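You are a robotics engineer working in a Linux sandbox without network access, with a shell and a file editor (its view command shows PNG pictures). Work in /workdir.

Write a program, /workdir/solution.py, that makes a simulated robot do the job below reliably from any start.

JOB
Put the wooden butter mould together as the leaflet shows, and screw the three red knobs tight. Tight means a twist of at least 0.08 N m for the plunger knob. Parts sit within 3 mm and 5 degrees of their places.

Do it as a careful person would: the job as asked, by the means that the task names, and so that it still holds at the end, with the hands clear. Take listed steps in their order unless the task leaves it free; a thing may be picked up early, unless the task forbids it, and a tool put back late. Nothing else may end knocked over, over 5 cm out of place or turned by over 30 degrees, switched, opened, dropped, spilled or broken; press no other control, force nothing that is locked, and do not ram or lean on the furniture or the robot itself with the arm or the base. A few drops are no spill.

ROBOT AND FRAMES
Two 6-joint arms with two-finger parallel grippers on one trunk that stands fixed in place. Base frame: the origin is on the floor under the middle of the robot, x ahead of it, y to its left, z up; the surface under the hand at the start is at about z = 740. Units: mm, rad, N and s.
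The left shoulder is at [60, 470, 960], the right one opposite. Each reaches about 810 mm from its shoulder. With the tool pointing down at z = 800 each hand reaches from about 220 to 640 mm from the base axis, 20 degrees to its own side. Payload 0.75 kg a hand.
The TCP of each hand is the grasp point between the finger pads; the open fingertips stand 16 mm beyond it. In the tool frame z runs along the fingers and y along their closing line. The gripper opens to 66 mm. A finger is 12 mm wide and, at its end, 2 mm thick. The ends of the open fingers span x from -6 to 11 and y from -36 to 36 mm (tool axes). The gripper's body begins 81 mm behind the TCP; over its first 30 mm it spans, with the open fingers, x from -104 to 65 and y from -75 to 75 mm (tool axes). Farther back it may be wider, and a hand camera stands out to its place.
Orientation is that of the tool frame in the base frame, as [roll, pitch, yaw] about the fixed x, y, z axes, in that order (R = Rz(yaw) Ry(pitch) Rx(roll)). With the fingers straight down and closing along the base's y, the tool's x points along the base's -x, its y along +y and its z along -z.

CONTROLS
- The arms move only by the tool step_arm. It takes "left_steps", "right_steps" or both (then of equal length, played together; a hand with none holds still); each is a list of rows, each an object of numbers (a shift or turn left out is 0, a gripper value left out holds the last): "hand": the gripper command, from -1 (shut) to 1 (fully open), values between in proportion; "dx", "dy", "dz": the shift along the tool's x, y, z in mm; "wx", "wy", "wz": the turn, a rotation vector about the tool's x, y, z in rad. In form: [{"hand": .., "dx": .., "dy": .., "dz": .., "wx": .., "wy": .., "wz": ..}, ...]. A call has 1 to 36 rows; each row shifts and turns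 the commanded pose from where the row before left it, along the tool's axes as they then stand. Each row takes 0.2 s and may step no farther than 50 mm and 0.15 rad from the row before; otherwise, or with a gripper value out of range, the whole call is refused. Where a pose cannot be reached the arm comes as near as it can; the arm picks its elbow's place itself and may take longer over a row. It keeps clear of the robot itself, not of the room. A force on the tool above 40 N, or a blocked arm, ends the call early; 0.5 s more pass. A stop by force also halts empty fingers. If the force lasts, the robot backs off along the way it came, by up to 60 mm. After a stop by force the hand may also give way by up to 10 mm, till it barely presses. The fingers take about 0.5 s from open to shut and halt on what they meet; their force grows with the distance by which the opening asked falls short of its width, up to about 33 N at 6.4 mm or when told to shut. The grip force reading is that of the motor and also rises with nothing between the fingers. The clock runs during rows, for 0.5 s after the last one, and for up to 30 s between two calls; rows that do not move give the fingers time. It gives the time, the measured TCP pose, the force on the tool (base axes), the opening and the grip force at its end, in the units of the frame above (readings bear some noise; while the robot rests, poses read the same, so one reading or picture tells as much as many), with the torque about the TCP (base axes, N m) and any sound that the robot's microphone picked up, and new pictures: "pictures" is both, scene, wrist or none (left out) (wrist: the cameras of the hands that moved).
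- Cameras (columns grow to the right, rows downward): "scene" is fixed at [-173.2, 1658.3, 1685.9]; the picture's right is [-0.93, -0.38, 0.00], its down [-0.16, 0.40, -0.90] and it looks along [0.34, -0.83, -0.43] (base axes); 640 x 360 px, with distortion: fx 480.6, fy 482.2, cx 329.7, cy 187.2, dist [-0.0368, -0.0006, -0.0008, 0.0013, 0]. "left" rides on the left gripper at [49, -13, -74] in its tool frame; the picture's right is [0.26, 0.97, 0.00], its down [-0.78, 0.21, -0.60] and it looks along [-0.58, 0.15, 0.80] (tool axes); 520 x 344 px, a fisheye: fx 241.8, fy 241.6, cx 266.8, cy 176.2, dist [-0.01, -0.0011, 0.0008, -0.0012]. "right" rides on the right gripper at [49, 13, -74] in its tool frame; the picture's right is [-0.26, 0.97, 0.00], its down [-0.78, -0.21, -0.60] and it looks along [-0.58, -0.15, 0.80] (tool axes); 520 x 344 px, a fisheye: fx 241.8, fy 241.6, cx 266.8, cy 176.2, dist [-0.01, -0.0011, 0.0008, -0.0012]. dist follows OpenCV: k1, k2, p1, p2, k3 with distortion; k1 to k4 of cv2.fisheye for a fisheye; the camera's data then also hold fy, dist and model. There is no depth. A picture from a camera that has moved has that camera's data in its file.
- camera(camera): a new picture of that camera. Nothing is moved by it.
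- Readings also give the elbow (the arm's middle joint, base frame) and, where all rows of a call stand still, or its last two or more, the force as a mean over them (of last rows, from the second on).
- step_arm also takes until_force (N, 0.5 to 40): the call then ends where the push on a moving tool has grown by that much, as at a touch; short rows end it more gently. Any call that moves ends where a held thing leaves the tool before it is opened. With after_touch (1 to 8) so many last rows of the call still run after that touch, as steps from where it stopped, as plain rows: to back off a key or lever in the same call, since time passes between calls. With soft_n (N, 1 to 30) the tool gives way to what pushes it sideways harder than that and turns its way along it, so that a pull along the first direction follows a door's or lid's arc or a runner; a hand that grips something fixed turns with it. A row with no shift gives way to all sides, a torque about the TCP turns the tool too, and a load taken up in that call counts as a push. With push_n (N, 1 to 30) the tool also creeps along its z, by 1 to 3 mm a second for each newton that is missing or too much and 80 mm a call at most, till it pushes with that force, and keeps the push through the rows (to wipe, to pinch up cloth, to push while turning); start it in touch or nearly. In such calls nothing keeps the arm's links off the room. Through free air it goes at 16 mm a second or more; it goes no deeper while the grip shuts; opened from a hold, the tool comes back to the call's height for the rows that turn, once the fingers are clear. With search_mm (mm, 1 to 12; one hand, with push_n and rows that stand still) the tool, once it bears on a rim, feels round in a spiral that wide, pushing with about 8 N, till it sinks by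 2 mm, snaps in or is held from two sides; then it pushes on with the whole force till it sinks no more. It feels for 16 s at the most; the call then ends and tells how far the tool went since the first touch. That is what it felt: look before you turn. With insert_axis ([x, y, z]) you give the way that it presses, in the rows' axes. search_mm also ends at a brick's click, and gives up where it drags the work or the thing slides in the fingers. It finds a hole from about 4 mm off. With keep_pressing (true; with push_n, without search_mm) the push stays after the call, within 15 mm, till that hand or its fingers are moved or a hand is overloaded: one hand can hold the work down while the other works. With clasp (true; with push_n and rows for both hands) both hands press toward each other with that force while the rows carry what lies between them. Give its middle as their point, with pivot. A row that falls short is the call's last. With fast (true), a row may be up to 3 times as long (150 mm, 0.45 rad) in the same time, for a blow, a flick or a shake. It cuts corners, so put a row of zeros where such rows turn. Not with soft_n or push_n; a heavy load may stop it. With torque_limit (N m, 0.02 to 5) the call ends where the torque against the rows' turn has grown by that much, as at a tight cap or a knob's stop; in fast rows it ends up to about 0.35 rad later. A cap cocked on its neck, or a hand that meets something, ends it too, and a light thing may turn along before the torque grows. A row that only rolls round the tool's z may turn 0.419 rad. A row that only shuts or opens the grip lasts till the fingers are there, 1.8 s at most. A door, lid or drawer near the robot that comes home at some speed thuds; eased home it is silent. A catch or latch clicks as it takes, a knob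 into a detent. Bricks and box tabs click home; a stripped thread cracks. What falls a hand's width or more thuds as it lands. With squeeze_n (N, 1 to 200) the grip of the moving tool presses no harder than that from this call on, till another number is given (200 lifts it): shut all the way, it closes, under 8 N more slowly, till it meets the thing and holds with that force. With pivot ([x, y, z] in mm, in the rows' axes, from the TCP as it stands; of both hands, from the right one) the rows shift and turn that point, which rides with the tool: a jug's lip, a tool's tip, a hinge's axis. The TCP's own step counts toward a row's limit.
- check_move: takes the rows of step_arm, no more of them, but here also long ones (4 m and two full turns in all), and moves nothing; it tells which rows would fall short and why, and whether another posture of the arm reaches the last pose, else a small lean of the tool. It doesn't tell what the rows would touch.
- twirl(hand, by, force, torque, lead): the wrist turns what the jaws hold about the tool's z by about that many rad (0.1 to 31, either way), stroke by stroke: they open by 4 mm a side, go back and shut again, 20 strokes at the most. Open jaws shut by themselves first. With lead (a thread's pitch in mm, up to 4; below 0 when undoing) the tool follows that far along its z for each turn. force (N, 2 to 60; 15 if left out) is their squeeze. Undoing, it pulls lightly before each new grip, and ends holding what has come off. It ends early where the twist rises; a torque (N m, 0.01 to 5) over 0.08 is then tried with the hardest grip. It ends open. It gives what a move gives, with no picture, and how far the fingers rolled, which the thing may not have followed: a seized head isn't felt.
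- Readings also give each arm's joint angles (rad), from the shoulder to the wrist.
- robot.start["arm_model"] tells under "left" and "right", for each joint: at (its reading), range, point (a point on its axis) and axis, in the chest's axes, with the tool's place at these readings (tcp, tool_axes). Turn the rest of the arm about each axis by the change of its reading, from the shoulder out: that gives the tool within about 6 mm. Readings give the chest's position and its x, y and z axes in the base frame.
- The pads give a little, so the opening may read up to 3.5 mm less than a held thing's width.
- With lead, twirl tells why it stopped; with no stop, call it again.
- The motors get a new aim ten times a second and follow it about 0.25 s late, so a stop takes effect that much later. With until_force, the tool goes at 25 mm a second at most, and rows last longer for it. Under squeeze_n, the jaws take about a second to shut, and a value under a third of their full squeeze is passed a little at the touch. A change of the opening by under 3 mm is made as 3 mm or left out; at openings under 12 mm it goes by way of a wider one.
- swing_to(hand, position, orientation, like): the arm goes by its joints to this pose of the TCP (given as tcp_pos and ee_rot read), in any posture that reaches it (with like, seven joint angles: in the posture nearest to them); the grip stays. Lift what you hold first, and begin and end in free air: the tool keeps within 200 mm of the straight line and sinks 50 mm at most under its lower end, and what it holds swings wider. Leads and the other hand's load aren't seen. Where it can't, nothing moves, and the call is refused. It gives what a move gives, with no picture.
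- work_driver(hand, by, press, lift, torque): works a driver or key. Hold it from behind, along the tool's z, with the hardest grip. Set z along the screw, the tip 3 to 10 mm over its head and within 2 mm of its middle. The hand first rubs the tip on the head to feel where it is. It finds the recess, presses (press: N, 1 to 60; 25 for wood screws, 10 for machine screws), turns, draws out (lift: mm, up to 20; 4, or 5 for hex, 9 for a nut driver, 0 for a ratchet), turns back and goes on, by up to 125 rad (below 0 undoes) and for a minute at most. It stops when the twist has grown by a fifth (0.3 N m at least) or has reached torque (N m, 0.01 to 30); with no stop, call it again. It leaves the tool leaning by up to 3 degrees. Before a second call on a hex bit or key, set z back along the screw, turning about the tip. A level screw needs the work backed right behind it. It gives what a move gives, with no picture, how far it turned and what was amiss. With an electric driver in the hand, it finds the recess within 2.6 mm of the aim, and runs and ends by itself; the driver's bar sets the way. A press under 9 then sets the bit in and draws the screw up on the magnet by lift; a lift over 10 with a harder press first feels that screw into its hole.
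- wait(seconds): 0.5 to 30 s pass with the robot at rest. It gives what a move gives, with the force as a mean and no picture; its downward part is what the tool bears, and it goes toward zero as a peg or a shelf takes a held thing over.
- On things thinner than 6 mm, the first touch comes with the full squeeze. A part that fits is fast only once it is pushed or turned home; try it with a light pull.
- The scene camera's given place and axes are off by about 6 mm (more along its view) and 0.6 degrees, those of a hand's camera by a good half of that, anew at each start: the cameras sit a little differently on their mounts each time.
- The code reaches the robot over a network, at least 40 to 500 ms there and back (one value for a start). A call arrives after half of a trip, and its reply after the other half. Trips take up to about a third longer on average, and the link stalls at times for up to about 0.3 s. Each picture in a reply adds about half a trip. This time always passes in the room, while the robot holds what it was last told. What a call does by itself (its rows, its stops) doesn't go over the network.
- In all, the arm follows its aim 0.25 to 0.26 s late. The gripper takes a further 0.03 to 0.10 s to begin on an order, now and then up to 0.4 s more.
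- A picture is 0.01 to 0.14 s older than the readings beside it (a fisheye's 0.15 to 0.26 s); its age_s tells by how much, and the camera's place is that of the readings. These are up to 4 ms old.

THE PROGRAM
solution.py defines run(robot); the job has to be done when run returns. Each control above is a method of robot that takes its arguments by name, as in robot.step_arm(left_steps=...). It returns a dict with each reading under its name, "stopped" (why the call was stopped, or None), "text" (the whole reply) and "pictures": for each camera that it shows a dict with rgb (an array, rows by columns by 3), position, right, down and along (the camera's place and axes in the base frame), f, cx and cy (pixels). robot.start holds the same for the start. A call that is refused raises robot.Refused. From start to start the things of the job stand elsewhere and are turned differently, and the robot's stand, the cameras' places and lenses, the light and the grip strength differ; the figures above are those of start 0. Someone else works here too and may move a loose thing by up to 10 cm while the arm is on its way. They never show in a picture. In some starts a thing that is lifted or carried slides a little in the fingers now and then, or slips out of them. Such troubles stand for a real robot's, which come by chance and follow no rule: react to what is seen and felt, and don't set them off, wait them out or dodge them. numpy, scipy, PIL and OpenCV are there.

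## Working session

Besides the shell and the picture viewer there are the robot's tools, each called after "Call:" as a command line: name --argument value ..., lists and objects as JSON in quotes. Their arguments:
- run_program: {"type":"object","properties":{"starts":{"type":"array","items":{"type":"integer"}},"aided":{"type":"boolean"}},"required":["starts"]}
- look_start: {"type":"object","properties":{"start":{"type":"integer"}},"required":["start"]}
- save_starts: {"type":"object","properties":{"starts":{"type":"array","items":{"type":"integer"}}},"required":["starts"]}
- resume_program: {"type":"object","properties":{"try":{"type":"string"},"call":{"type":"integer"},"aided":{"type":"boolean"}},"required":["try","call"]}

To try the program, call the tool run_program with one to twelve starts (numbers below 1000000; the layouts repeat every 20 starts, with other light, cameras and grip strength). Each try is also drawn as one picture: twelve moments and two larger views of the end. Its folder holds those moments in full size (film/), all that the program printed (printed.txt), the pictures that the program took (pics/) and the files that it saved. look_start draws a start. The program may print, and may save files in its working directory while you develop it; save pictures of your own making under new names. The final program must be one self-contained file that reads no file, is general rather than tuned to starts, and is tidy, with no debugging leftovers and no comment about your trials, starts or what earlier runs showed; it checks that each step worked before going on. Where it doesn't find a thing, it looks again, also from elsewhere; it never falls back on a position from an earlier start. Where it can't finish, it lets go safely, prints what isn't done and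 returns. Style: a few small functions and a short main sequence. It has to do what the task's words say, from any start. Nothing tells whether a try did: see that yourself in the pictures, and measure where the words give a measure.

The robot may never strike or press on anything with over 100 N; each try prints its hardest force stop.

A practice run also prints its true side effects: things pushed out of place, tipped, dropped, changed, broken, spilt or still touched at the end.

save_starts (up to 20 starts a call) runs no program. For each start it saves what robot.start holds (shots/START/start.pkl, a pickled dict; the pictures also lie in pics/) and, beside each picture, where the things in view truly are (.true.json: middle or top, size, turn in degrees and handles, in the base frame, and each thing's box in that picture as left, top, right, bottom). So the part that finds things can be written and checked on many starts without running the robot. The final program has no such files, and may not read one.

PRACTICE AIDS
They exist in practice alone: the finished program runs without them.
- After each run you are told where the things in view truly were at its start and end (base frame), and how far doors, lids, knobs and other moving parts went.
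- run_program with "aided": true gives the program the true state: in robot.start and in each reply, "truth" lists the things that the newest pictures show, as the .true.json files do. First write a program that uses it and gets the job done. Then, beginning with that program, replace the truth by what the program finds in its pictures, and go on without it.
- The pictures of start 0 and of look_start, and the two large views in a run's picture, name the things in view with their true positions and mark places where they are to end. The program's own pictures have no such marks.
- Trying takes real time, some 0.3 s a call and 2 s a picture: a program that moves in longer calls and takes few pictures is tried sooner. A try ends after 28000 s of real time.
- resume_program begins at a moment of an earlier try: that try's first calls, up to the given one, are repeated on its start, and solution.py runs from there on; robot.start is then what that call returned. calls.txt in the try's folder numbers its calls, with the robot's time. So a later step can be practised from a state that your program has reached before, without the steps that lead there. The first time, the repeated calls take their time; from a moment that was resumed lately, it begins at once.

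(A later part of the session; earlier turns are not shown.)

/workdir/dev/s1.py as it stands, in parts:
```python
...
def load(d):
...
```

```bash
cd /workdir; P=runs/037_start118/pics; python3 dev/mont.py 3 1 1 $P/884_right.png $P/901_right.png $P/925_right.png $P/943_right.png $P/971_right.png $P/989_right.png $P/1011_right.png $P/1035_right.png $P/1041_right.png $P/1051_right.png $P/1057_right.png $P/1064_right.png; cat src/p3_arm.py src/p7_act.py
```

```text
# ---------------------------------------------------------------------------------------------
# The arms

UPPER_ARM, ELBOW_SET = np.hypot(300, 59.55), np.arctan2(59.55, 300)
FOREARM, HAND, STRETCH, SHOULDER_END = 300.0, 199.85, 597.0, 1.19
STICKY = np.array([False, True, True, False, False, False])


def forward(joints):
    """The tool's pose, from the shoulder."""
    upper = turn(Z, joints[0]) @ turn(Y, joints[1])
    fore = upper @ turn(Y, joints[2])
    tool = fore @ turn(Z, joints[3]) @ turn(Y, joints[4]) @ turn(Z, joints[5])
    return pose((upper @ turn(Y, ELBOW_SET) * UPPER_ARM + fore * FOREARM + tool * HAND) @ Z, tool)


def inverse(tool):
    """The joint angles for tool poses given from the shoulder."""
    x, y, z = (tool[..., :3, 3] - tool[..., :3, 2] * HAND).T
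    cosine = (x * x + y * y + z * z - UPPER_ARM ** 2 - FOREARM ** 2) / (2 * UPPER_ARM * FOREARM)
    bend, swing = np.arccos(np.clip(cosine, -1, 1)), np.arctan2(y, x)
    pitch = np.arctan2(np.hypot(x, y), z) - np.arctan2(FOREARM * np.sin(bend), UPPER_ARM + FOREARM * np.cos(bend))
    wrist = turn(Y, -pitch - bend) @ turn(Z, -swing) @ tool[..., :3, :3]
    return np.stack([swing, pitch - ELBOW_SET, bend + ELBOW_SET, np.arctan2(wrist[..., 1, 2], wrist[..., 0, 2]),
                     np.arccos(np.clip(wrist[..., 2, 2], -1, 1)), np.arctan2(wrist[..., 2, 1], -wrist[..., 2, 0])], -1)


def lead_for(joints, heading):
    """What the joints have to be told beyond their goal to overcome weight and friction."""
    load = (np.sin(joints[1] + ELBOW_SET) + np.sin(joints[1] + joints[2])) / 2
    return (heading * (2, 10 + 12 * load, 9, 2, 3, 5) - (0, 25 * load, 6, 0, 0, 0)) / 1000


def tool_at(x, y, z, yaw=0.0, lean_x=0.0, lean_y=0.0):
    """A tool pointing down, turned by yaw and then leant about a level axis."""
    return pose((x, y, z), turn((lean_x, lean_y, 0)) @ turn(Z, yaw) @ turn(Y, np.pi))


class Arm:
    """One arm with its gripper and camera. Its poses are true ones, not the motors' readings."""

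    # The errors: of the shoulder's pose, of each joint, of the camera's mount, and passing play.
    SPREAD = np.r_[3, 3, 6, [0.008] * 3, [0.025] * 6, [3.5] * 3, [0.005] * 3, [0.4] * 3, [0.0025] * 3]

    def __init__(self, robot, name, side):
        self.robot, self.name, self.side = robot, name, side
        self.shoulder = at(60, 470 * side, 960)
        self.errors = np.zeros(len(self.SPREAD))
        self.note(robot.start)
        self.lose_aim()
        picture = robot.start["pictures"][name]
        axes = Rotation.from_matrix(np.transpose([picture[key] for key in ("right", "down", "along")]))
        self.mount = inv(self.reading) @ pose(picture["position"], axes.as_matrix())

    def note(self, reply):
        self.angles = list(map(float, reply[self.name + "_joint angles"]))
        self.joints = np.delete(self.angles, 2) * (-self.side, 1, 1, -self.side, 1, -self.side)
        self.reading = self.shoulder @ forward(self.joints)
        self.opening = reply[self.name + "_opening"]
        self.bearing, self.twist = reply[self.name + "_ft_force"][2], reply[self.name + "_ft_torque"][2]
        return reply

    def correct(self, step):
        self.errors = self.errors + step

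    def tool_for(self, joints, errors):
        return moved(moved(self.shoulder, errors[:6]) @ forward(joints + errors[6:12]), errors[18:])

    def camera_for(self, joints, errors):
        return self.tool_for(joints, errors) @ moved(self.mount, errors[12:18])

    def joints_for(self, tool):
        shoulder = moved(self.shoulder, self.errors[:6])
        return inverse(inv(shoulder) @ moved(tool, -self.errors[18:])) - self.errors[6:12]

    @property
    def tool(self):
        return self.tool_for(self.joints, self.errors)

    def wrist(self, tool):
        return tool[..., :3, 3] - tool[..., :3, 2] * HAND - self.shoulder[:3, 3] - self.errors[:3]

    def line_to(self, place):
        """The direction from the shoulder to a place."""
        x, y = place[:2, 3] - self.shoulder[:2, 3]
        return np.arctan2(y, x)

    def leeway(self, tools):
        """How far the poses keep off the joints' limits and a straight elbow or wrist: 0 is barely, 1 is amply."""
        _, shoulder, elbow, twist, bend, roll = self.joints_for(tools).T
        return np.min([(STRETCH + 0.1 - norm(self.wrist(tools), axis=-1)) / 6, (SHOULDER_END - shoulder) / 0.03,
                       (2.67 - elbow) / 0.02, (1.9 - abs(twist)) / 0.2, (bend - 0.12) / 0.18, (2.1 - bend) / 0.1,
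                       (2.98 - abs(roll)) / 0.25], 0)

    def stance(self, tool):
        """The arguments of tool_at for this pose, with the yaw that the wrist's roll allows."""
        lean = unit(np.cross(-Z, tool[:3, 2])) * tilt(tool)
        ahead, wrist = -turn(-lean) @ tool[:3, 0], self.wrist(tool)
        yaw = np.unwrap([np.arctan2(wrist[1], wrist[0]), np.arctan2(ahead[1], ahead[0])])[1]
        return np.r_[tool[:3, 3], yaw, lean[:2]]

    def drawn_in(self, tool):
        """The pose, brought toward the shoulder as far as the arm's length asks."""
        x, y, z = self.wrist(tool)
        excess = max(0, 1 - np.sqrt(STRETCH ** 2 - z * z) / np.hypot(x, y))
        return at(-x * excess, -y * excess) @ tool

    def can_lift(self, tool):
        return self.leeway(self.drawn_in(at(z=110) @ tool)) > 0

    def path(self, corners, stride=32):
        """Poses one row apart, from the first corner through the others."""
        stances, poses = [self.stance(corner) for corner in corners], []
        for start, end in zip(stances, stances[1:]):
            change = end - start
            count = int(max(norm(change[:3]) / stride, (abs(change[3]) + norm(change[4:])) / 0.11)) + 1
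            poses += [self.drawn_in(tool_at(*(start + change * (i + 1) / count))) for i in range(count)]
        return np.array(poses)

    def call(self, control, **arguments):
        try:
            return self.note(getattr(self.robot, control)(**arguments))
        except self.robot.Refused as refusal:
            self.lose_aim()
            raise Mishap(f"the {self.name} arm refused a move") from refusal

    def lose_aim(self):
        self.aim, self.heading = self.reading, np.zeros(6)

    def send(self, rows, **options):
        for first in range(0, len(rows), 36):
            reply = self.call("step_arm", **{self.name + "_steps": rows[first:first + 36]}, **options)
            if reason := reply["stopped"] or "out of reach" in reply["text"] and "out of reach":
                self.lose_aim()
                if "torque grew" not in reason:
                    raise Mishap(f"the {self.name} arm stopped ({reason})")
        return reply

    def drive(self, aims, stride=48):
        """Give the joints these aims, one after the other."""
        rows = []
        for joints in aims:
            joints[1] = min(joints[1], SHOULDER_END)
            step = gap(self.aim, self.shoulder @ forward(joints))
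            count = int(max(norm(step[:3]) / stride, norm(step[3:]) / 0.145)) + 1
            for _ in range(count):
                own = (step / count).reshape(2, 3) @ self.aim[:3, :3]
                rows.append(dict(zip(("dx", "dy", "dz", "wx", "wy", "wz"), own.ravel().tolist())))
                self.aim = moved(self.aim, step / count)
        self.send(rows)

    def follow(self, poses):
        """Go through the poses, taking up the shoulder's friction wherever it has to turn back."""
        postures, aims = [self.joints, *self.joints_for(poses)], []
        for last, joints in zip(postures, postures[1:]):
            before = self.heading
            self.heading = np.where(abs(joints - last) > 0.002, np.sign(joints - last), before)
            if self.heading[1] != before[1]:
                aims.append(last + lead_for(last, self.heading))
            aims.append(joints + lead_for(joints, self.heading))
        self.drive(aims)

    def creep(self, tip, step, way):
        """Move a frame on the tool by a short step. Shoulder and elbow only turn as they would along the way."""
        heading = np.sign(self.joints_for(at(*way) @ self.tool) - self.joints)
        if self.joints[1] > SHOULDER_END - 0.005:
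            heading[2] = max(heading[1:3])
        kept = inverse(inv(self.shoulder) @ self.aim) - self.joints
        lead = np.where(STICKY & (heading != self.heading), lead_for(self.joints, heading), kept)
        nudged = np.array([self.tool_for(self.joints + nudge, self.errors) for nudge in 1e-6 * np.eye(6)])
        weights = np.diag([1, 1, 1, 60, 60, 60.0])
        weights[:3, :3] -= 0.6 * np.outer(way, way)
        bounds = [np.where(STICKY & (heading == -sign), 0.0, sign) for sign in (-1, 1)]
        bounds[1][1] *= max(1e-6, SHOULDER_END - self.joints[1])
        change = lsq_linear(weights @ gap(self.tool @ tip, nudged @ tip).T / 1e-6, weights @ step, bounds, "bvls").x
        self.heading = heading
        self.drive([self.joints + lead + change], stride=9)

    def rise(self, height):
        self.follow(self.path([self.tool, at(z=height) @ self.tool], 14))

    def relax(self, keep=0.0):
        """Stop pressing on whatever the tool touches, or keep only this share of the push."""
        self.heading = np.zeros(6)
        easy = self.joints + lead_for(self.joints, self.heading)
        self.drive([easy + keep * (inverse(inv(self.shoulder) @ self.aim) - easy)])

    def renew_aim(self):
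        """In free air, give the motors a known aim; stops and long runs of rows leave it uncertain."""
        self.aim = self.shoulder @ forward(self.joints + lead_for(self.joints, self.heading))
        angles = Rotation.from_matrix(self.aim[:3, :3]).as_euler("xyz")
        with suppress(Mishap):
            self.call("swing_to", hand=self.name, position=self.aim[:3, 3].tolist(), orientation=angles.tolist(),
                      like=self.angles)

    def open_to(self, opening):
        self.send([{"hand": opening / 33 - 1}, {"dz": 0.0}])

    def shut_on(self, width, squeeze=200):
        """Shut the fingers. Tells whether they met a thing of this width."""
        self.send([{"hand": -1.0}, {"dz": 0.0}], squeeze_n=squeeze)
        return -4.5 < self.opening - width < 2.5

    def roll(self, angle, **options):
        """Roll the wrist to this angle. Tells whether a rising twist stopped it."""
        change = angle - self.joints[5]
        count = int(abs(change) / 0.3) + 1
        self.aim = self.aim @ at(yaw=change)
        return bool(self.send([{"wz": float(change / count)}] * count, **options)["stopped"])

    def mean_twist(self, count):
        """The torque about the vertical, as the mean of so many readings."""
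        return np.mean([self.send([{"dz": 0.0}])[self.name + "_ft_torque"][2] for _ in range(count)])

    def picture(self):
        return self.send([{"dz": 0.0}], pictures="wrist")["pictures"][self.name]


# ---------------------------------------------------------------------------------------------
# Moving and looking

# The left hand's stops on its tour of the table, as arguments of tool_at; the right hand mirrors them.
TOUR = [(290, 60, 980, 0, 0, 0), (450, 60, 930, -0.2, -0.15, -0.15), (300, 170, 940, 1.0, 0, 0),
        (330, 330, 950, -1.6, -0.2, 0), (550, 250, 930, -2.1, 0, 0), (560, 400, 940, -0.1, 0, -0.2),
        (520, 560, 980, -1.2, 0.2, 0), (290, 440, 970, -0.1, 0, 0.15)]
PARK = (380, 520, 1020, 0, 0, 0)


def own_side(arm, stance):
    return tool_at(*np.multiply(stance, (1, arm.side, 1, arm.side, arm.side, 1)))


def outline(scene, arm):
    """Points of a hand and its load, in the tool frame."""
    load = [apply(thing.local, some(thing.shape.edges, 150)[:, 0]) for thing in scene.things if thing.hand is arm]
    return np.vstack([hand_points(arm.opening), *load])


def has_room(scene, arm, tools):
    return arm.leeway(tools).min() > -0.25 and clearance(apply(tools, outline(scene, arm)), scene.obstacles()) > 18


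def crossing(scene, arm, goal):
    """The corners of the lowest way from above the hand to above the goal that clears all on the table."""
    def lifted(tool):
        return at(z=max(0, level - apply(tool, outline(scene, arm))[:, 2].min())) @ tool

    upright = [arm.drawn_in(tool_at(*arm.stance(tool)[:4])) for tool in (arm.tool, goal)]
    for level, between in product(TABLE + np.arange(100, 280, 15), ([], upright)):
        corners = [lifted(tool) for tool in (arm.tool, *between, at(z=15) @ goal)]
        if has_room(scene, arm, arm.path([corners[0], *corners], 12)):
            return corners
    raise Mishap(f"the {arm.name} hand has no free way")


def travel(scene, arm, goal):
    """Up, across and down to the goal, once the other hand is out of the way."""
    for other in scene.arms:
        if other is not arm and other is scene.working:
            travel(scene, other, own_side(other, PARK))
    scene.working = arm
    corners = crossing(scene, arm, goal)
    if (height := corners[0][2, 3] - arm.tool[2, 3]) > 1:
        arm.rise(height)
    for way in arm.path(corners), arm.path([corners[-1], goal], 20):
        arm.renew_aim()
        arm.follow(way)


def tour(scene):
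    views = []
    for arm in scene.arms:
        for stance in TOUR:
            travel(scene, arm, own_side(arm, stance))
            views.append(View(arm, arm.picture()))
    return views


def look(scene, arm):
    """Take a picture, and note which things have plainly left their places."""
    view = View(arm, arm.picture()).sort_colours(scene.table_colour[arm])
    scene.open_view(view)
    for thing in scene.things:
        if not thing.hand and norm(thing.pose[:3, 3] - view.camera[:3, 3]) < 420:
            samples = colour_samples(view, thing, scene.things)
            thing.lost |= len(samples) > max(40, len(thing.shape.edges) / 8) and samples.mean() < 0.2
    return view


def viewpoint(scene, place, bearing):
    """An arm and a tool pose that show the place between the open fingers, from this bearing off the arm's line."""
    arms = sorted(scene.arms, key=lambda arm: span(arm, place))
    for distance, lean, arm in product((230, 300, 380), (0, 0.3, 0.6), arms):
        tool = (at(*place[:2, 3], TABLE + 25, arm.line_to(place)) @ tool_at(0, 0, 0, bearing, lean_y=-lean)
                @ at(*-apply(arm.mount, distance * unit(np.array([0, -0.2, 1])))[0]))
        if (tool[2, 3] > TABLE + 120 and arm.leeway(tool) > 1
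                and clearance(apply(tool, hand_points(66)), scene.obstacles()) > 20):
            return arm, tool
    return None


def look_around(scene, place):
    views, bearings = [], RANDOM.uniform(-0.15, 0.15, 3) + (-1.8, 0, 1.8)
    for arm, tool in filter(None, [viewpoint(scene, place, bearing) for bearing in bearings]):
        arm.open_to(66)
        travel(scene, arm, tool)
        views.append(look(scene, arm))
    return views


def locate(scene, thing):
    """Find a thing again, around its last place or else on the whole table."""
    place, views = thing.pose, []
    for attempt in range(4):
        views += look_around(scene, place)
        if identify(scene, views, thing):
            if thing.name == "knob":
                orient(scene, look_around(scene, thing.pose), thing)
            return
        if attempt % 2 == 0:
            views = [view.sort_colours(scene.table_colour[view.arm]) for view in tour(scene)]
        place = standing_guesses(scene, views, scene.group(thing))[0][0]
    raise Unfinished(f"the {thing.name} cannot be found")


def find_lost(scene):
    for thing in scene.things:
        if thing.lost:
            locate(scene, thing)


def check_standing(scene, view, thing, spreads=(2, 7)):
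    """Measure a thing anew, with all that stands with it. Tells whether it, or much of what it bears, was seen."""
    group = scene.group(thing.support or thing)
    for spread in spreads:
        scene.loosen(group, flat(spread, spread / max(60, group[0].extent[0])))
        for part in group[1:]:
            scene.pin(part, max(1, spread / 3))
        seen = [part for part in group if scene.measure(view, part, 0.33 if part is thing else 0.15)]
        if thing in seen or sum(part.support is thing for part in seen) > max(2, len(group) / 2):
            return True
    return False


def check_held(scene, view, thing):
    """Measure how a thing sits in the fingers, where it may have slid down or turned. Tells whether it was seen."""
    def attempt(drop, spread, odds):
        thing.local = at(z=drop) @ thing.local
        scene.loosen([thing], np.array(spread), 8 * Z)
        return odds * (scene.measure(view, thing) or 0)

    firm, loose = [0.3, 0.1, 1.2, 0.003, 0.4 / thing.extent[0], 0.005], [3, 0.6, 4, 0.02, 0.12, 0.04]
    return scene.best_of(attempt, [(0, firm, 1.2)] + [(drop, loose, 1) for drop in (2, 10, 19)])


# ---------------------------------------------------------------------------------------------
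# Handling

def ease(arm, tip, goal, way, size, entry, press=6.5, slack=1.2):
    """Ease a frame on the tool along a way to its goal, or until it bears on something. Gives how far short it is.

    Near the entry, so far short of the goal, it only goes on while a thing of this size is within slack of the line.
    """
    for count in range(80):
        step = gap(arm.tool @ tip, goal)
        short = step[:3] @ way
        if short < 0.7 or arm.bearing > press and count:
            break
        step[:3] -= short * way
        step[abs(step) < np.r_[0.2, 0.2, 0.2, np.array([1.8, 1.8, 0.8]) / (size + 45)]] = 0
        astray = norm(step * (1, 1, 1, 0, 0, size)) - slack - 0.01 * count
        if -2 < short - entry < 4:
            stride = 0.2 if astray > 0 else 2
        else:
            stride = 2 if astray > 1.2 else np.clip(abs(short - entry) / 2, 2, 7)
        step[:3] += min(stride, short) * way
        arm.creep(tip, step, way)
    return short


def unjam(scene, thing):
    """Raise a held plate that leans in a rack's groove, or it would jam there and take the rack along."""
    if 0.85 < thing.pose[2, 2] < 0.99 and clearance(thing.pose[:3, 3], scene.named(*RACKS)) < 0:
        raised = moved(thing.pose, np.r_[0, 0, 0, 0.6 * np.cross(thing.pose[:3, 2], Z)])
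        thing.hand.follow(thing.hand.path([thing.hand.tool, raised @ inv(thing.local)], 5))


def take(scene, move):
    """Look at the thing from just above, then pinch it."""
    arm, thing, grip, pinch, _ = move
    arm.open_to(pinch.opening)
    travel(scene, arm, thing.pose @ grip @ at(z=-HOVER))
    view = look(scene, arm)
    if not check_standing(scene, view, thing):
        thing.lost = True
        raise Mishap(f"the {thing.name} is not where it was")
    if thing.name == "knob" and reverses([view], thing):
        raise Mishap(f"the {thing.name} lies the other way round")
    ease(arm, pose(), thing.pose @ grip, (thing.pose @ grip)[:3, 2], 20, entry=8, press=8)
    meant, found = inv(grip), inv(arm.tool) @ thing.pose
    if not arm.shut_on(pinch.width):
        thing.lost = True
        arm.open_to(pinch.opening)
        arm.rise(HOVER)
        raise Mishap(f"the fingers missed the {thing.name}")
    thing.local = moved(pose(), gap(pose(), found @ grip) * (1, 0, 1, 0, 1, 0)) @ meant
    thing.hand, thing.pinch, thing.support, scene.impasses = arm, pinch, None, 0
    scene.forget(scene.rows[thing], np.zeros(6))
    scene.loosen([thing], np.array([0.6, 0.4, 0.5, 0.01, 0.006, 0.02]), 8 * Z)
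    unjam(scene, thing)


def release(scene, thing):
    """Open the fingers a little and lift them clear."""
    arm = thing.hand
    thing.local, thing.hand, thing.lost = thing.pose, None, True
    scene.forget(scene.rows[thing], [1, 1, 1, 0.02, 0.02, 0.02])
    arm.open_to(thing.pinch.opening)
    arm.rise(max(HOVER, TABLE + 130 - arm.tool[2, 3]))
    arm.open_to(66)


def settle(scene, thing):
    """Take a thing to stand upright on the table."""
    x, y, _ = thing.pose[:3, 3]
    thing.local = at(x, y, TABLE, np.arctan2(thing.pose[1, 0], thing.pose[0, 0]))
    scene.forget(scene.rows[thing], flat(0.7, 0.01))


def lower(thing, goal, entry=0, press=6.5, slack=1.2):
    return ease(thing.hand, thing.local, goal, -Z, thing.extent[0], entry, press, slack)


def set_down(scene, move):
    """Put the held thing on the table. Where it is not sure to stand as meant, it has to be looked for."""
    arm, thing = move.arm, move.thing
    travel(scene, arm, at(z=20) @ move.goal @ inv(thing.local))
    seen = check_held(scene, look(scene, arm), thing)
    lower(thing, at(z=-2) @ move.goal, press=5.5, slack=4)
    release(scene, thing)
    if seen and thing.upright:
        settle(scene, thing)
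        thing.lost = tilt(arm.tool) < 0.3 and not check_standing(scene, look(scene, arm), thing)


def carry(scene, move):
    """Take a thing to another place on the table, if there is a move for that. Tells whether there is."""
    if move:
        take(scene, move)
        set_down(scene, move)
    return bool(move)


def draw_along(move, route):
    """Draw a held thing through these poses, yielding upward wherever the hand bears on it."""
    for last, place in [*zip(route, route[1:]), route[-2:]]:
        way = unit(gap(last @ move.grip, place @ move.grip)[:3])
        tool = at(z=0.3 * max(0, move.arm.bearing - 5)) @ place @ inv(move.thing.local)
        move.arm.creep(pose(), gap(move.arm.tool, tool), way)


def slide(scene, thing, awkwardness):
    """Draw a thing over the table to a less awkward place, or first clear its way. Tells whether anything was done."""
    route = slide_route(scene, thing, awkwardness)
    for other in scene.named(*SMALL):
        gaps = room(thing.extent, route, other)
        if other is not thing and not other.support and min(gaps) < min(10, gaps[0] - 2):
            trail = [Thing(thing.name, place) for place in route]
            return carry(scene, plan_aside(scene, other, scene.arms[other.name == "knob":], trail))
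    costs = -0.2 * np.arange(len(route) - 1)
    if move := len(route) > 1 and plan(scene, thing, holds_on(scene, thing, False), route[1:], costs):
        take(scene, move)
        draw_along(move, route[:abs(route - move.goal).sum((1, 2)).argmin() + 1])
        release(scene, thing)
        settle(scene, thing)
    return bool(move)
```

View /workdir/dev/m.png

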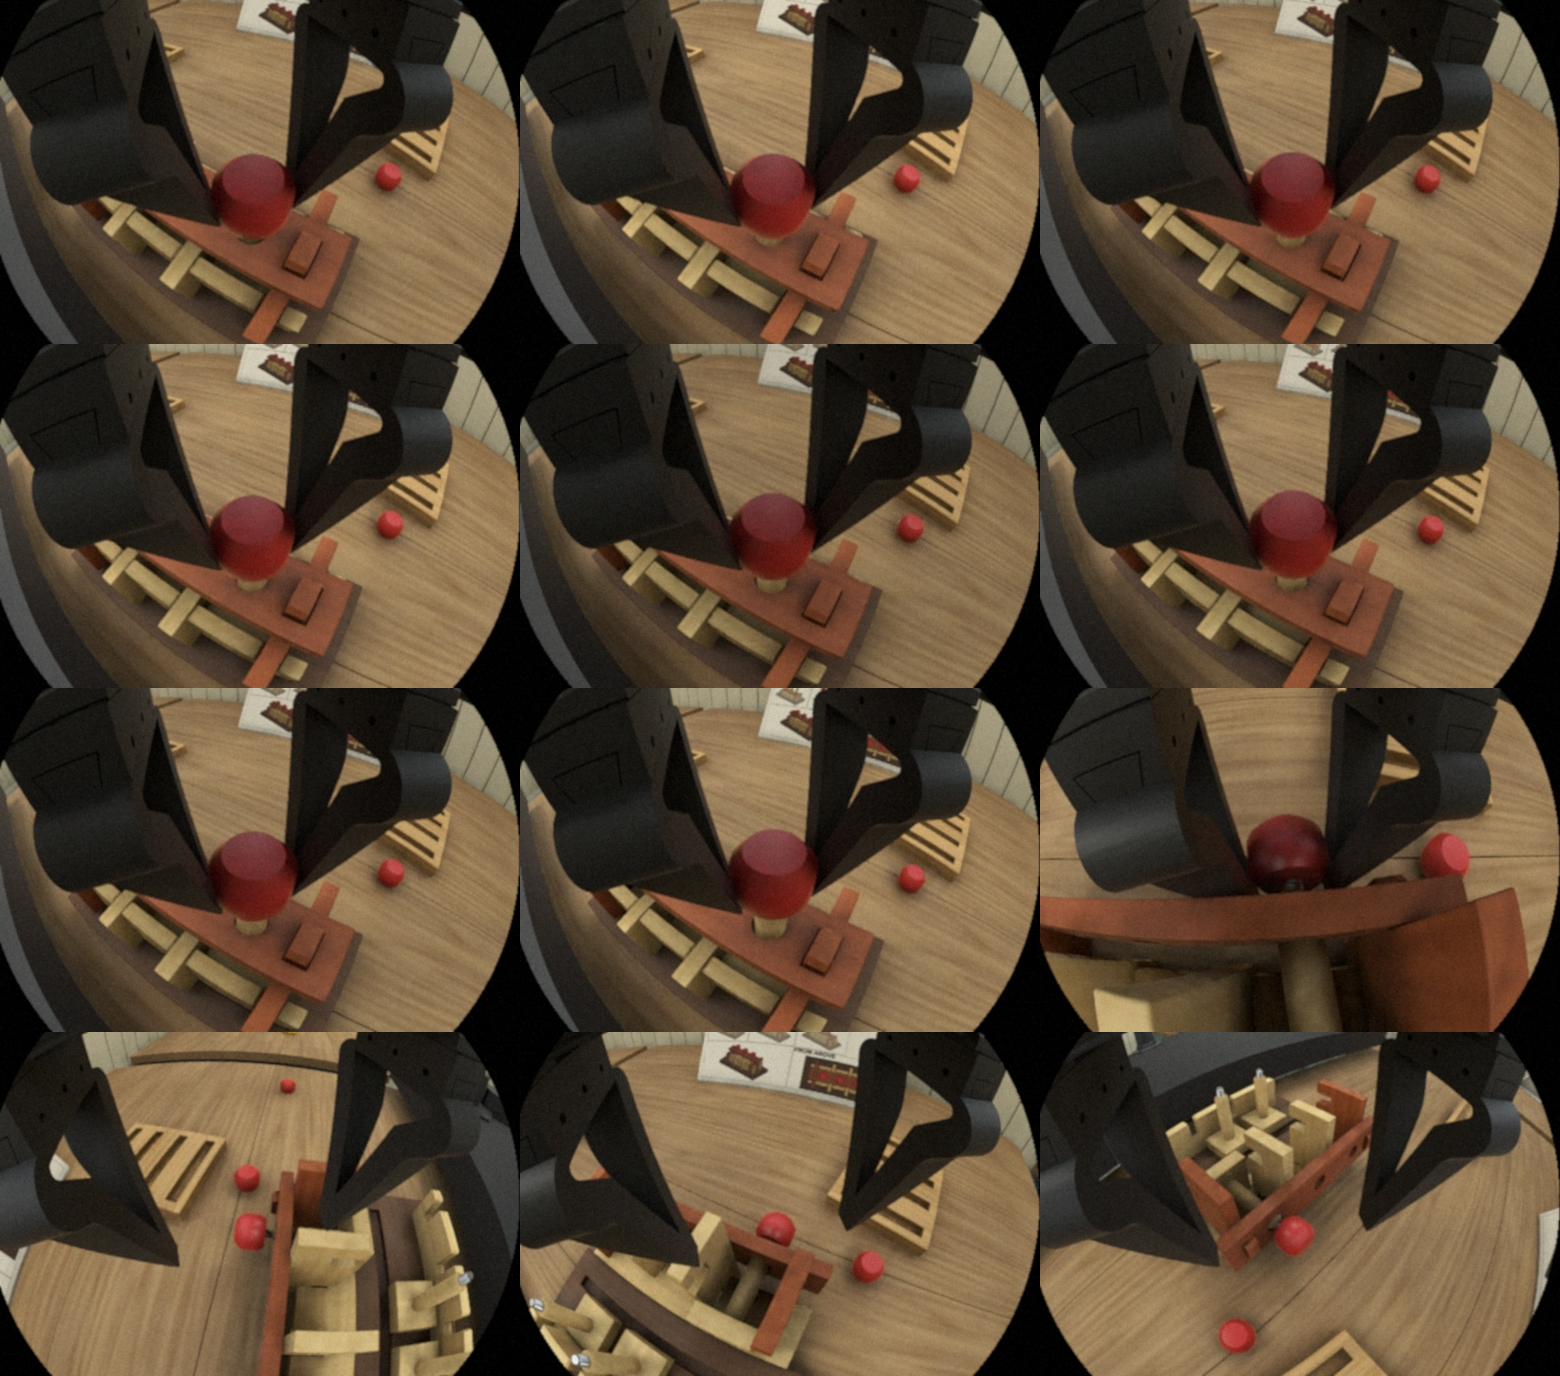

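```bash
cd /workdir; awk '$2>1020 && $2<1092' runs/037_start118/calls.txt | awk '{printf "%s@%s:%s ", $1,$2,substr($4,1,2)}'; echo; ls runs/037_start118/pics/*.png | sed 's/.*\///' | sort -n | awk -F_ '$1>780 && $1<1045' | tr '\n' ' '; for n in 884 901 925 943 971 989 1011 1035; do python3 -c "
import json;d=json.load(open('runs/037_start118/pics/${n}_right.json'));print($n,{k:d[k] for k in d if k in('position','right','time','along')})"; done; cat dev/rp.py | head -30; cat dev/replay.txt | head -5; cat dev/hooks.py | head -150; cat dev/tr.sh dev/ov.sh
```

```text
806@1021.6:st 807@1022.4:sw 808@1023.6:st 809@1024.5:st 810@1025.5:st 811@1026.3:st 812@1027.1:st 813@1028.0:st 814@1028.8:st 815@1029.6:st 816@1030.4:st 817@1031.3:st 818@1032.1:st 819@1032.9:st 820@1033.8:st 821@1034.6:st 822@1035.4:st 823@1036.3:st 824@1037.6:st 825@1040.0:st 826@1040.8:sw 827@1042.9:st 828@1043.7:sw 829@1044.5:st 830@1045.4:st 831@1047.1:st 832@1048.0:st 833@1048.8:st 834@1049.6:st 835@1050.5:st 836@1051.3:st 837@1052.1:st 838@1053.0:st 839@1053.8:st 840@1055.8:st 841@1057.3:st 842@1058.1:sw 843@1061.0:st 844@1061.8:sw 845@1063.0:st 846@1063.9:st 847@1065.4:st 848@1066.3:st 849@1067.1:st 850@1067.9:st 851@1068.8:st 852@1069.6:st 853@1070.4:st 854@1071.2:st 855@1072.0:st 856@1072.9:st 857@1073.7:st 858@1074.5:st 859@1075.4:st 860@1076.2:st 861@1077.0:st 862@1077.9:st 863@1078.7:st 864@1080.3:st 865@1081.6:st 866@1082.4:sw 867@1085.2:st 868@1086.1:sw 869@1087.1:st 870@1088.0:st 871@1089.4:st 872@1090.2:st 873@1091.1:st 874@1091.9:st 
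793_left.png 799_left.png 805_left.png 812_left.png 831_left.png 852_left.png 863_right.png 884_right.png 901_right.png 925_right.png 943_right.png 971_right.png 989_right.png 1011_right.png 1035_right.png 1041_right.png 884 {'position': [259.6, -140.5, 958.7], 'right': [-0.5819, 0.8133, -0.0018], 'along': [0.4851, 0.3453, -0.8034]}
901 {'position': [259.7, -141.2, 960.3], 'right': [-0.5823, 0.8129, -0.0058], 'along': [0.4898, 0.345, -0.8007]}
925 {'position': [258.8, -140.3, 959.5], 'right': [-0.576, 0.8174, -0.003], 'along': [0.4971, 0.3474, -0.7951]}
943 {'position': [258.5, -141.4, 956.5], 'right': [-0.5772, 0.8165, 0.0069], 'along': [0.5062, 0.3644, -0.7816]}
971 {'position': [258.9, -141.4, 956.6], 'right': [-0.5837, 0.8119, 0.0052], 'along': [0.5099, 0.3716, -0.7758]}
989 {'position': [256.7, -142.8, 953.6], 'right': [-0.5786, 0.8156, 0.0066], 'along': [0.529, 0.3814, -0.7582]}
1011 {'position': [258.3, -140.7, 952.4], 'right': [-0.5869, 0.8096, -0.0068], 'along': [0.5188, 0.3696, -0.7708]}
1035 {'position': [256.8, -142.7, 950.0], 'right': [-0.5868, 0.8097, -0.0023], 'along': [0.5432, 0.3916, -0.7427]}
"offline replay: rp.py run func[,func] -> /tmp/rp/<run>/snap_NNNN_<func>.pkl with the call's arguments"
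import os,sys,pickle,types
os.environ['OMP_NUM_THREADS']=os.environ['OPENBLAS_NUM_THREADS']='1'
run=sys.argv[1];L=pickle.load(open(f'/workdir/runs/{run}/log.pkl','rb'))
os.makedirs(f'/tmp/rp/{run}',exist_ok=True);os.chdir(f'/tmp/rp/{run}')
m=types.ModuleType('sol');sys.modules['sol']=m;exec(open(f'/workdir/runs/{run}/solution.py').read(),m.__dict__)
class R:
    start=L[0][2];i=0
    class Refused(Exception):pass
    def __getattr__(s,n):
        def f(**k):
            R.i+=1;assert L[R.i][0]==n and L[R.i][1].keys()==k.keys(),(R.i,k,L[R.i][1]);return L[R.i][2]
        return f
for f in sys.argv[2].split(','): m._wrap(f,lambda *a,f=f,**k:m._snap(f,*a))
m._overlay=lambda *a:None
m.run(R());print(R.i,len(L))
/workdir/runs/021_start27/snap_0720_check_held.pkl


# ---- development hooks (never part of the final program)
import pickle as _pk, time as _tm, traceback as _tb, sys as _sys
np.set_printoptions(precision=2, suppress=True, linewidth=200)
_F = None
def _say(*a):
    if _F: print(f"[{len(_R.log)-1} t{_R.time:.0f}]", *a, file=_F, flush=True)
class _Rec:
    def __init__(s, robot):
        s.r = robot; s.start = robot.start; s.Refused = robot.Refused; s.time = 0; s.truth = []; s.old = []
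        s.log = [('start', {}, s.start)]
        if robot.start['time'] > 0: _resume(s, open('/workdir/dev/replay.txt').read().strip())
    def __getattr__(s, name):
        def call(**kw):
            r = getattr(s.r, name)(**kw)
            s.log.append((name, kw, r)); s.time = r.get('time', s.time); s.last = r
            if r.get('truth'): s.truth = r['truth']
            odd = [l for l in r['text'].split('\n') if l and not l.startswith(('stops so', 'time', 'left_', 'right_', 'chest', 'head')) and 'joints allow' not in l]
            if odd and not kw.get('pictures') or r['stopped']: _say('   TEXT', name, r['stopped'], odd)
            return r
        return call
def _resume(rec, f):
    class U(_pk.Unpickler):
        def persistent_load(s, n): return rec if n == 'robot' else globals()[n]
    scene = U(open(f, 'rb')).load()[0]; rec.log *= int(f.split('snap_')[1][:4]) + 1; g = globals()
    for t in scene.things + scene.fixtures:
        n = Thing(t.name, t.local); t.__dict__ = {**n.__dict__, **t.__dict__, 'shape': n.shape, 'boxes': n.boxes, 'extent': n.extent}
    Scene.__init__ = lambda s, robot: s.__dict__.update({'impasses': 0, **scene.__dict__})
    g['find_camera'] = g['survey'] = lambda *a: True; rec.start = {**rec.start, 'pictures': dict(left=0, right=0)}
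    if n := sum(t.support is scene.base for t in scene.things): g['draw_base_near'] = g['survey']; g['_SKIP'] = n; del LEAFLET[:n]
_SKIP = 0
def _deg(g): return g * [1, 1, 1, 57.3, 57.3, 57.3]
def _wrap(name, before=None, after=None):
    f = globals()[name]
    def g(*a, **k):
        if before: _say(name, before(*a, **k))
        r = f(*a, **k)
        if after: after(r, *a, **k)
        return r
    globals()[name] = g
_q = [None]
def _overlay(scene, view):
    im = cv2.resize(np.asarray(view.lens['rgb'])[..., ::-1], None, fx=2, fy=2, interpolation=cv2.INTER_CUBIC)
    for t in scene.things:
        for x, y in (view.pixels(apply(t.pose, visible_edges(view, t, scene.things)[:, 0])) + .5) * 2 - .5: cv2.circle(im, (int(x * 8), int(y * 8)), 9, (0, 255, 0) if t.hand else (255, 255, 0), -1, cv2.LINE_AA, 3)
    im = im[::-1, ::-1].copy(); cv2.putText(im, str(len(_R.log) - 1), (10, 40), 0, 1.2, (255, 255, 255), 2); cv2.imwrite(f'ov_{len(_R.log)-1:04d}.jpg', im)
_measure = Scene.measure
def _m(scene, view, thing, *a, **k):
    _q[0] = None; p = thing.local; r = _measure(scene, view, thing, *a, **k)
    if _q[0] and scene.table_colour and len(scene.fixtures) > 1: _say('     m', thing.name, bool(r), np.array(_q[0]), _deg(gap(p, thing.local)))
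    return r
Scene.measure = _m
_wrap('credible', after=lambda r, *a: _q.__setitem__(0, a))
_wrap('check_standing', after=lambda r, scene, view, *a: _overlay(scene, view))
_wrap('check_held', after=lambda r, scene, view, *a: _overlay(scene, view))
_wrap('look', after=lambda view, scene, arm: (_overlay(scene, view), _say('  look', arm.name, [t.name for t in scene.things if t.lost])))
_wrap('take', lambda s, m: (m.thing.name, m.arm.name, m.thing.pose[:3, 3], 'tilt', round(57.3 * tilt(m.thing.pose @ m.grip)), 'goal', m.goal[:3, 3]),
      lambda r, s, m: _say('  took', m.arm.opening, _deg(gap(pose(), m.thing.local @ m.grip))))
_wrap('locate', lambda s, t: t.name, lambda r, s, t: _say('  located', t.name, _deg(gap(pose(), t.pose))))
_wrap('release', lambda s, t: t.name)
_wrap('sits', after=lambda r, s, t, seat, *a: norm(t.pose[:2, 3] - s.things[0].pose[:2, 3]) < 110 and _say('  sits', t.name, r, _deg(gap(seat.place, inv(s.named('base')[0].pose) @ t.pose)), _deg(gap(nearest(seat_poses(s, seat), t.pose), t.pose))))
_wrap('map_table', after=lambda r, s, v: _say('map', [(t.name, t.pose[:2, 3].round().tolist()) for t in s.things + s.fixtures if not t.support], 'lost', [t.name for t in s.things if t.lost]))
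class _P(_pk.Pickler):
    def persistent_id(s, o): return o.__name__ if isinstance(o, type) and globals().get(o.__name__) is o and o.__module__ == Scene.__module__ else 'robot' if isinstance(o, _Rec) else None
View.__getstate__ = lambda v: {k: x for k, x in v.__dict__.items() if k in ('arm', 'joints', 'lens', 'free')}
def _snap(tag, *a):
    if _F: _P(open(f'snap_{len(_R.log)-1:04d}_{tag}.pkl', 'wb')).dump((*a, _R.truth))
_wrap('identify', lambda s, v, t: (_snap('id_' + t.name, s, v, t), t.name)[1], lambda r, s, v, t: _say('  identified', r))
_wrap('advance', lambda s, seat: (_snap('adv', s, _SKIP + [x is seat for x in LEAFLET].index(True)), seat.kind)[1])
_wrap('tighten', after=lambda r, *a: _say('tight', r))
_tw = Arm.mean_twist
Arm.mean_twist = lambda arm, n: (lambda t: (_say('  twist', round(t, 3)), t)[1])(_tw(arm, n))
_ease, _creep, _cur = ease, Arm.creep, []
def ease(arm, tip, goal, *a, **k):
    _cur[:] = [tip, goal]; n = len(_R.log)
    try: r = _ease(arm, tip, goal, *a, **k); _say('  eased' if r < 2.2 else '  BLOCKED', round(r, 1), 'in', len(_R.log) - n, 'Fz', arm.bearing, _deg(gap(goal, arm.tool @ tip))); return r
    finally: _cur.clear()
def _f(arm, tip, step, way):
    goal = _cur[1] if _cur else moved(arm.tool @ tip, step); _creep(arm, tip, step, way)
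    _say('       l', _deg(gap(goal, arm.tool @ tip)), 'Fz', arm.bearing, 'lead', (1e3 * (inverse(inv(arm.shoulder) @ arm.aim) - arm.joints)).round())
Arm.creep = _f
_take, _dropped = take, set()
def take(scene, move):
    import os
    _take(scene, move)
    if 900 <= _K % 1000 < 1000 and move.pinch.lifts and move.thing not in _dropped:
        _dropped.add(move.thing); h = _G.uniform(55, 100); arm = move.arm
        if _G.random() < .3:
            c = crossing(scene, arm, at(z=30) @ move.goal @ move.grip); p = arm.path(c); h = c[0][2, 3] - arm.tool[2, 3]; arm.rise(h); arm.follow(p[:_G.integers(len(p)) + 1]); h = -h
        else: arm.rise(h)
        arm.open_to(min(66, move.pinch.width + 7)); arm.shut_on(0); arm.lose_aim(); raise Mishap(f'FORCED DROP {h:.0f}')
_K = int(__import__('os').getcwd().split('start')[-1]) if 'start' in __import__('os').getcwd() else 0
_G = np.random.default_rng(_K)
if 1900 <= _K < 2000:
    LEAFLET[:] = [s._replace() for s in LEAFLET[-3:] * 3]; _n = [0]
    def advance(scene, seat):
        knob = scene.named('knob')[_n[0] % 3]; _snap('adv', scene, 12); _dropped.update(t for t in scene.things if t is not knob)
        if move := plan_seat(scene, knob, holds_on(scene, knob), seat):
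            if knob in _dropped: _n[0] += 1; _dropped.clear(); print('RECOVERED'); return True
            take(scene, move)
        if not prepare(scene, [knob], seat):
            knob.lost, scene.impasses = True, scene.impasses + 1; print('IMPASSE')
            if scene.impasses > 3: _n[0] += 1; _dropped.clear(); scene.impasses = 0; return True
_persist = persist
def persist(scene, step):
    n = len(_R.log)
    def limited(scene):
        if len(_R.log) > n + 550: raise Unfinished('DEV LIMIT')
        return step(scene)
    _persist(scene, limited)
_run = run
def run(robot):
    global _R, _F
    _R = _Rec(robot); _F = open('trace.txt', 'w'); t0 = _tm.process_time(); _say(__import__('os').getcwd())
    globals()['print'] = lambda *a, **k: __import__('builtins').print(*a, **k) if k else (_say('PRINT', *a), None)[1]
    try: _run(_R); _say('END')
    except Exception: _say(_tb.format_exc())
    finally: _say('cpu', _tm.process_time() - t0); _pk.dump(_R.log, open('log.pkl', 'wb'))
#!/bin/sh
# tr.sh run from to
awk -v a=$2 -v b=$3 '{n=substr($1,2)+0} n>=a&&n<=b' runs/$1/trace.txt | cut -c1-${W:-150}
#!/bin/bash
# ov.sh run starts... : short overview
r=$1; shift
for k in "$@"; do echo "== $k"; grep -E 'PRINT|Traceback|Error|tight False' runs/${r}_start$k/trace.txt | grep -v 'FORCED' | sed -E 's/ t[0-9]+\] PRINT/]/; s/Trying again: //; s/\(stopped in row [0-9]+ \(.* hand\)//; s/; the commanded.*//; s/Not done.*//' | cut -c1-110 | head -${N:-25} | tr '\n' ' '; echo; done
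```

```bash
cd /workdir; cat src/p6_plan.py; grep -n "knob" src/p2_shapes.py; grep -n -A14 "def plunger\|\"plunger\"" src/p2_shapes.py | head -50
```

```text
# ---------------------------------------------------------------------------------------------
# Planning

# A grip is the tool's pose from the thing.
Hold = namedtuple("Hold", "arm grip pinch cost")
Move = namedtuple("Move", "arm thing grip pinch goal")
HOVER, MOST_LEAN = 42.0, 1.06
SMALL = ("knob", "plunger")


def clearance(points, things):
    """The least distance from the points to the things."""
    points, least = points.reshape(-1, 3), 100.0
    for thing in things:
        local = apply(inv(thing.pose), points)
        local = local[(abs(local) < thing.extent + least).all(1), None]
        least = np.maximum(thing.boxes[:, 0] - local, local - thing.boxes[:, 1]).max(2).min(initial=least)
    return least


def room(half, places, other):
    """The gap on the table between a thing with these half sizes, at each of the places, and another thing."""
    corners = apply(other.pose, grid(*np.transpose([other.extent * (-1, -1, 0), other.extent])))
    hull = corners[cv2.convexHull(np.float32(corners[:, :2]), returnPoints=False).ravel()]
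    outline = np.vstack([np.linspace(a, b, int(norm(b - a) / 20) + 2) for a, b in zip(hull, np.roll(hull, 1, 0))])
    back, least = inv(places)[..., :2, :], np.inf
    for x, y, _ in outline:
        beyond = abs(back[..., 0] * x + back[..., 1] * y + back[..., 3]) - half[:2]
        least = np.minimum(least, np.maximum(beyond[..., 0], beyond[..., 1]))
    return least


def span(arm, places):
    """The level distance from the arm's shoulder."""
    return norm(places[..., :2, 3] - arm.shoulder[:2, 3], axis=-1)


def grasps(thing, lifts, short=0):
    """All tool poses that would pinch the thing where it lies, or stop so far short of that, with their pinches."""
    for pinch, sign in product(thing.shape.pinches, (1, -1)):
        across = sign * thing.pose[:3, :3] @ pinch.axis
        along = unit(np.cross(Z, across))
        if pinch.lifts == lifts and abs(across[2]) < 0.85:
            frame = pose(apply(thing.pose, pinch.point)[0], np.c_[along, across, np.cross(along, across)])
            tools = frame @ pose(rotation=turn(Y, np.arange(-12, 13) * np.pi / 36)) @ inv(pose(pinch.spot + short * Z))
            tips = np.vstack([finger_points(pinch.opening, side, [15]) for side in (1, -1)])
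            tools = at(z=np.maximum(0, TABLE + 2.5 - apply(tools, tips)[..., 2].min(1))) @ tools
            for tool in tools[(tilt(tools) < MOST_LEAN) & off_table(tools, pinch)]:
                yield tool, pinch


def off_table(tools, pinch):
    """Whether the fingertips stay above the table, and the hand's body well above it."""
    points = hand_corners(pinch.opening)
    return (tools[..., 2, :3] @ points.T + 0.06 * points[:, 2]).min(-1) + tools[..., 2, 3] > TABLE


def grasp_cost(scene, arm, thing, tool, pinch):
    """How awkward it is for a hand to get to a pinch; infinite if it cannot. After each impasse less room will do."""
    way = np.array([tool, tool @ at(z=-HOVER), at(z=25) @ tool])
    leeway = arm.leeway(way)
    if min(leeway - (0.25, 0, 0)) < 0 or not arm.can_lift(tool):
        return np.inf
    points = apply(way[:2], hand_points(pinch.opening))
    space = clearance(points, scene.obstacles(thing))
    if space < 3 - 1.3 * scene.impasses or clearance(points, [thing]) < 1:
        return np.inf
    return pinch.cost + 3 / (space + 1.5) + max(0, 1 - min(leeway)) + tilt(tool) + 0.04 * abs(arm.joints_for(tool)[5])


def holds_on(scene, thing, lifts=True):
    """The ways in which a thing is held or can be taken. After each impasse a shallower pinch will do."""
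    if thing.hand:
        return [Hold(thing.hand, inv(thing.local), thing.pinch, 0)]
    return [Hold(arm, inv(thing.pose) @ tool, pinch, cost + short) for short in 2.3 * np.arange(scene.impasses + 1)
            for tool, pinch in grasps(thing, lifts, short) for arm in scene.arms
            if (cost := grasp_cost(scene, arm, thing, tool, pinch)) < np.inf]


def plan(scene, thing, holds, goals, costs, lean=MOST_LEAN, above=20):
    """The cheapest move that puts a thing at one of the goals with one of the holds, or None."""
    table = np.full((len(holds), len(goals)), np.inf)
    for row, (arm, grip, pinch, effort) in zip(table, holds):
        level = tilt(goals @ grip) < lean
        if len(tools := goals[level] @ grip):
            effort = effort + tilt(tools) + 0.06 * abs(arm.joints_for(tools)[:, 5])
            row[level] = np.where((arm.leeway(tools) > 1) & off_table(tools, pinch), costs[level] + effort, np.inf)
    for index in np.argsort(table, axis=None)[:min(300, np.isfinite(table).sum())]:
        (arm, grip, pinch, _), goal = holds[index // len(goals)], goals[index % len(goals)]
        if (arm.leeway(at(z=above) @ goal @ grip) > 0.5 and arm.can_lift(goal @ grip)
                and clearance(apply(goal @ grip, hand_points(pinch.opening)), scene.obstacles(thing)) > 2.5):
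            return Move(arm, thing, grip, pinch, goal)
    return None


def free_spots(scene, thing, arms, avoid=()):
    """Free places for an upright thing, and their costs, which are low within easy reach of one of the arms."""
    x, y, yaw = grid(range(260, 640, 30), range(-480, 560, 30), np.arange(12) * np.pi / 6).T
    places = at(x, y, TABLE, yaw)
    remote = np.min([abs(span(arm, places) - 440) - 100 for arm in arms], 0).clip(0)
    space = np.min([room(thing.extent, places, other) for other in scene.obstacles(thing) + list(avoid)], 0)
    costs = norm(places[:, :2, 3] - thing.pose[:2, 3], axis=1) / 500 + (50 - space).clip(0) / 50 + remote / 30
    free = (space > 22) & (remote < 150)
    return places[free], costs[free]


def plan_aside(scene, thing, arms, avoid=()):
    """A move that leaves a thing on a free spot, upright or so that it rocks upright, or None."""
    holds, (places, costs) = holds_on(scene, thing), free_spots(scene, thing, arms, avoid)
    rocking = [places @ tipped(thing, X * thing.shape.rocks) @ alike for alike in symmetries(thing.shape)]
    moves = (plan(scene, thing, holds, goals, costs) for goals in (places, *rocking))
    return next(filter(None, moves), None)


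def stands_up(scene, thing, place):
    """Whether a hand could stand a thing up if it lay at this place."""
    kept, thing.local = thing.local, place
    move = plan_aside(scene, thing, scene.arms)
    thing.local = kept
    return bool(move)


def lay_downs(scene, thing):
    """Moves that lay a thing down on a free spot, if need be by letting it topple, each with how it then lies."""
    holds, (places, costs) = holds_on(scene, thing), free_spots(scene, thing, scene.arms)
    for place, rest in product(places[np.argsort(costs + RANDOM.random(len(costs)))[:40]], thing.shape.rests):
        poses = place @ np.array([tipped(thing, rest * (share, 1, 1)) for share in (1, 1.2, 1.45)])
        goals = (poses[:, None] @ symmetries(thing.shape)).reshape(-1, 4, 4)
        if clearance(thing.points(poses), scene.obstacles(thing)) > 12:
            if move := plan(scene, thing, holds, goals, np.arange(len(goals)) // thing.shape.symmetry):
                yield move, poses[0]


def plan_turn_over(scene, thing):
    """A move that lays a thing where a hand can stand it up next, or at least anew; None if there is none."""
    move = None
    for move, place in islice(lay_downs(scene, thing), 30):
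        if stands_up(scene, thing, place):
            break
    return move


def slide_route(scene, thing, awkwardness):
    """The poses through which to slide a thing to a less awkward place, round whatever cannot be put aside."""
    shifts, yaws = np.arange(-24, 25) * 12, np.arange(-12, 13) * 0.08
    places = moved(thing.pose, grid(shifts, shifts, [0], [0], [0], yaws)).reshape(len(shifts), len(shifts), -1, 4, 4)
    toll = np.ones(places.shape[:3])
    for other in scene.obstacles(thing):
        if not other.support:
            squeeze = np.clip(1 - room(thing.extent, places, other) / 20, 0, 1)
            toll += 1.5 * squeeze if other.name in SMALL else 2000 * squeeze ** 5
    cost = awkwardness(places) + 4 * toll + 12 * abs(yaws)
    steps = norm(grid(*[(-1, 0, 1)] * 3), axis=1).reshape(3, 3, 3) / 2
    for _ in range(60):
        cost = np.minimum(cost, grey_erosion(cost, structure=-steps, mode="nearest") + toll / 2)
    cost, route = np.pad(cost, 1, constant_values=np.inf), [np.array(toll.shape) // 2]
    while True:
        around = cost[tuple(slice(i, i + 3) for i in route[-1])] + steps
        if around.min() + toll[tuple(route[-1])] / 2 > around[1, 1, 1] + 1e-6:
            return places[tuple(np.transpose(route))]
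        route.append(route[-1] + np.unravel_index(around.argmin(), around.shape) - 1)


115:def knob_shape():
145:    "knob": knob_shape(),
107:def plunger_shape():
108-    stem = lathe([(0, 15), (8, 15), (8, 76), (6, 79), (4, 79), (4, 88.2), (3.2, 89), (0, 89)])
109-    pinches = [*all_round(58, 16, 34), *all_round(70, 16, 34, cost=0.6, spot=TIPS),
110-               Pinch(6 * Z, X, 48, 58, 0.7), Pinch(6 * Z, Y, 48, 58, 0.7)]
111-    return Shape("pale", np.vstack([prism(oblong(24, 24), 0, 15), stem]),
112-                 [box(24, 24, 0, 15), *pillar(8, 0, 76), box(2.3, 2.3, 0, 89)], pinches, 4, [X * 1.84, LYING], 0.5, 79)
113-
114-
115-def knob_shape():
116-    edges = lathe([(4, 8), (4, 0), (12.2, 0), (16, 7.8), (16, 19.3), (11.3, 26), (0, 26)])
117-    pinches = all_round(11.5, 29.5, 43, spot=(0, 0, 8)) + all_round(16, 29.5, 43, cost=1, spot=TIPS)
118-    boxes = [*pillar(15.7, 7.7, 19.2), box(7.8, 7.8, 0, 26)]
119-    return Shape("red", edges, boxes, pinches, 12, [LYING, X * np.pi, X * 2.18, X * 0.95], 0.45)
120-
121-
--
143:    "plunger": plunger_shape(),
144-    "yoke": yoke_shape(),
145-    "knob": knob_shape(),
146-    "long rack": rack_shape(130, 40, RACKS["long rack"]),
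147-    "short rack": rack_shape(67, 85, RACKS["short rack"]),
148-    "leaflet": Shape(None, None, [box(100 - 8 * i, 212, 0, 24 * (i + 1)) for i in range(12)]),
149-    "trunk": Shape(None, None, [box(170, 700, 0, 100)]),
150-}
151-
152-# Sections through a finger in the tool frame: z, x and y of both inner corners, outer y; y counts from the pad.
153-FINGER = np.array([(15, -1.5, 0, 9, 0, 2), (-20, -13.7, 3.5, 16, 3.5, 17.5), (-40, -21, 5.5, 20, 5.5, 22),
154-                   (-52, -25, 6.5, 30.5, 8.2, 23), (-60, -22, 6.5, 31, 8.3, 23), (-80, -12, 6.5, 19, 8.5, 23)])
155-# Points of the hand's body: the fingers' rail, the bracket on one side and the camera on the other.
156-PALM = np.vstack([grid(np.linspace(-35, 35, 6), np.linspace(-75, 75, 13), [-81]), grid((-35, 35), (-75, 75), [-111]),
157-                  grid(np.linspace(-105, -49, 5), np.linspace(-24, 24, 5), [-95]), grid([-114], (-24, 24), [-117]),
```

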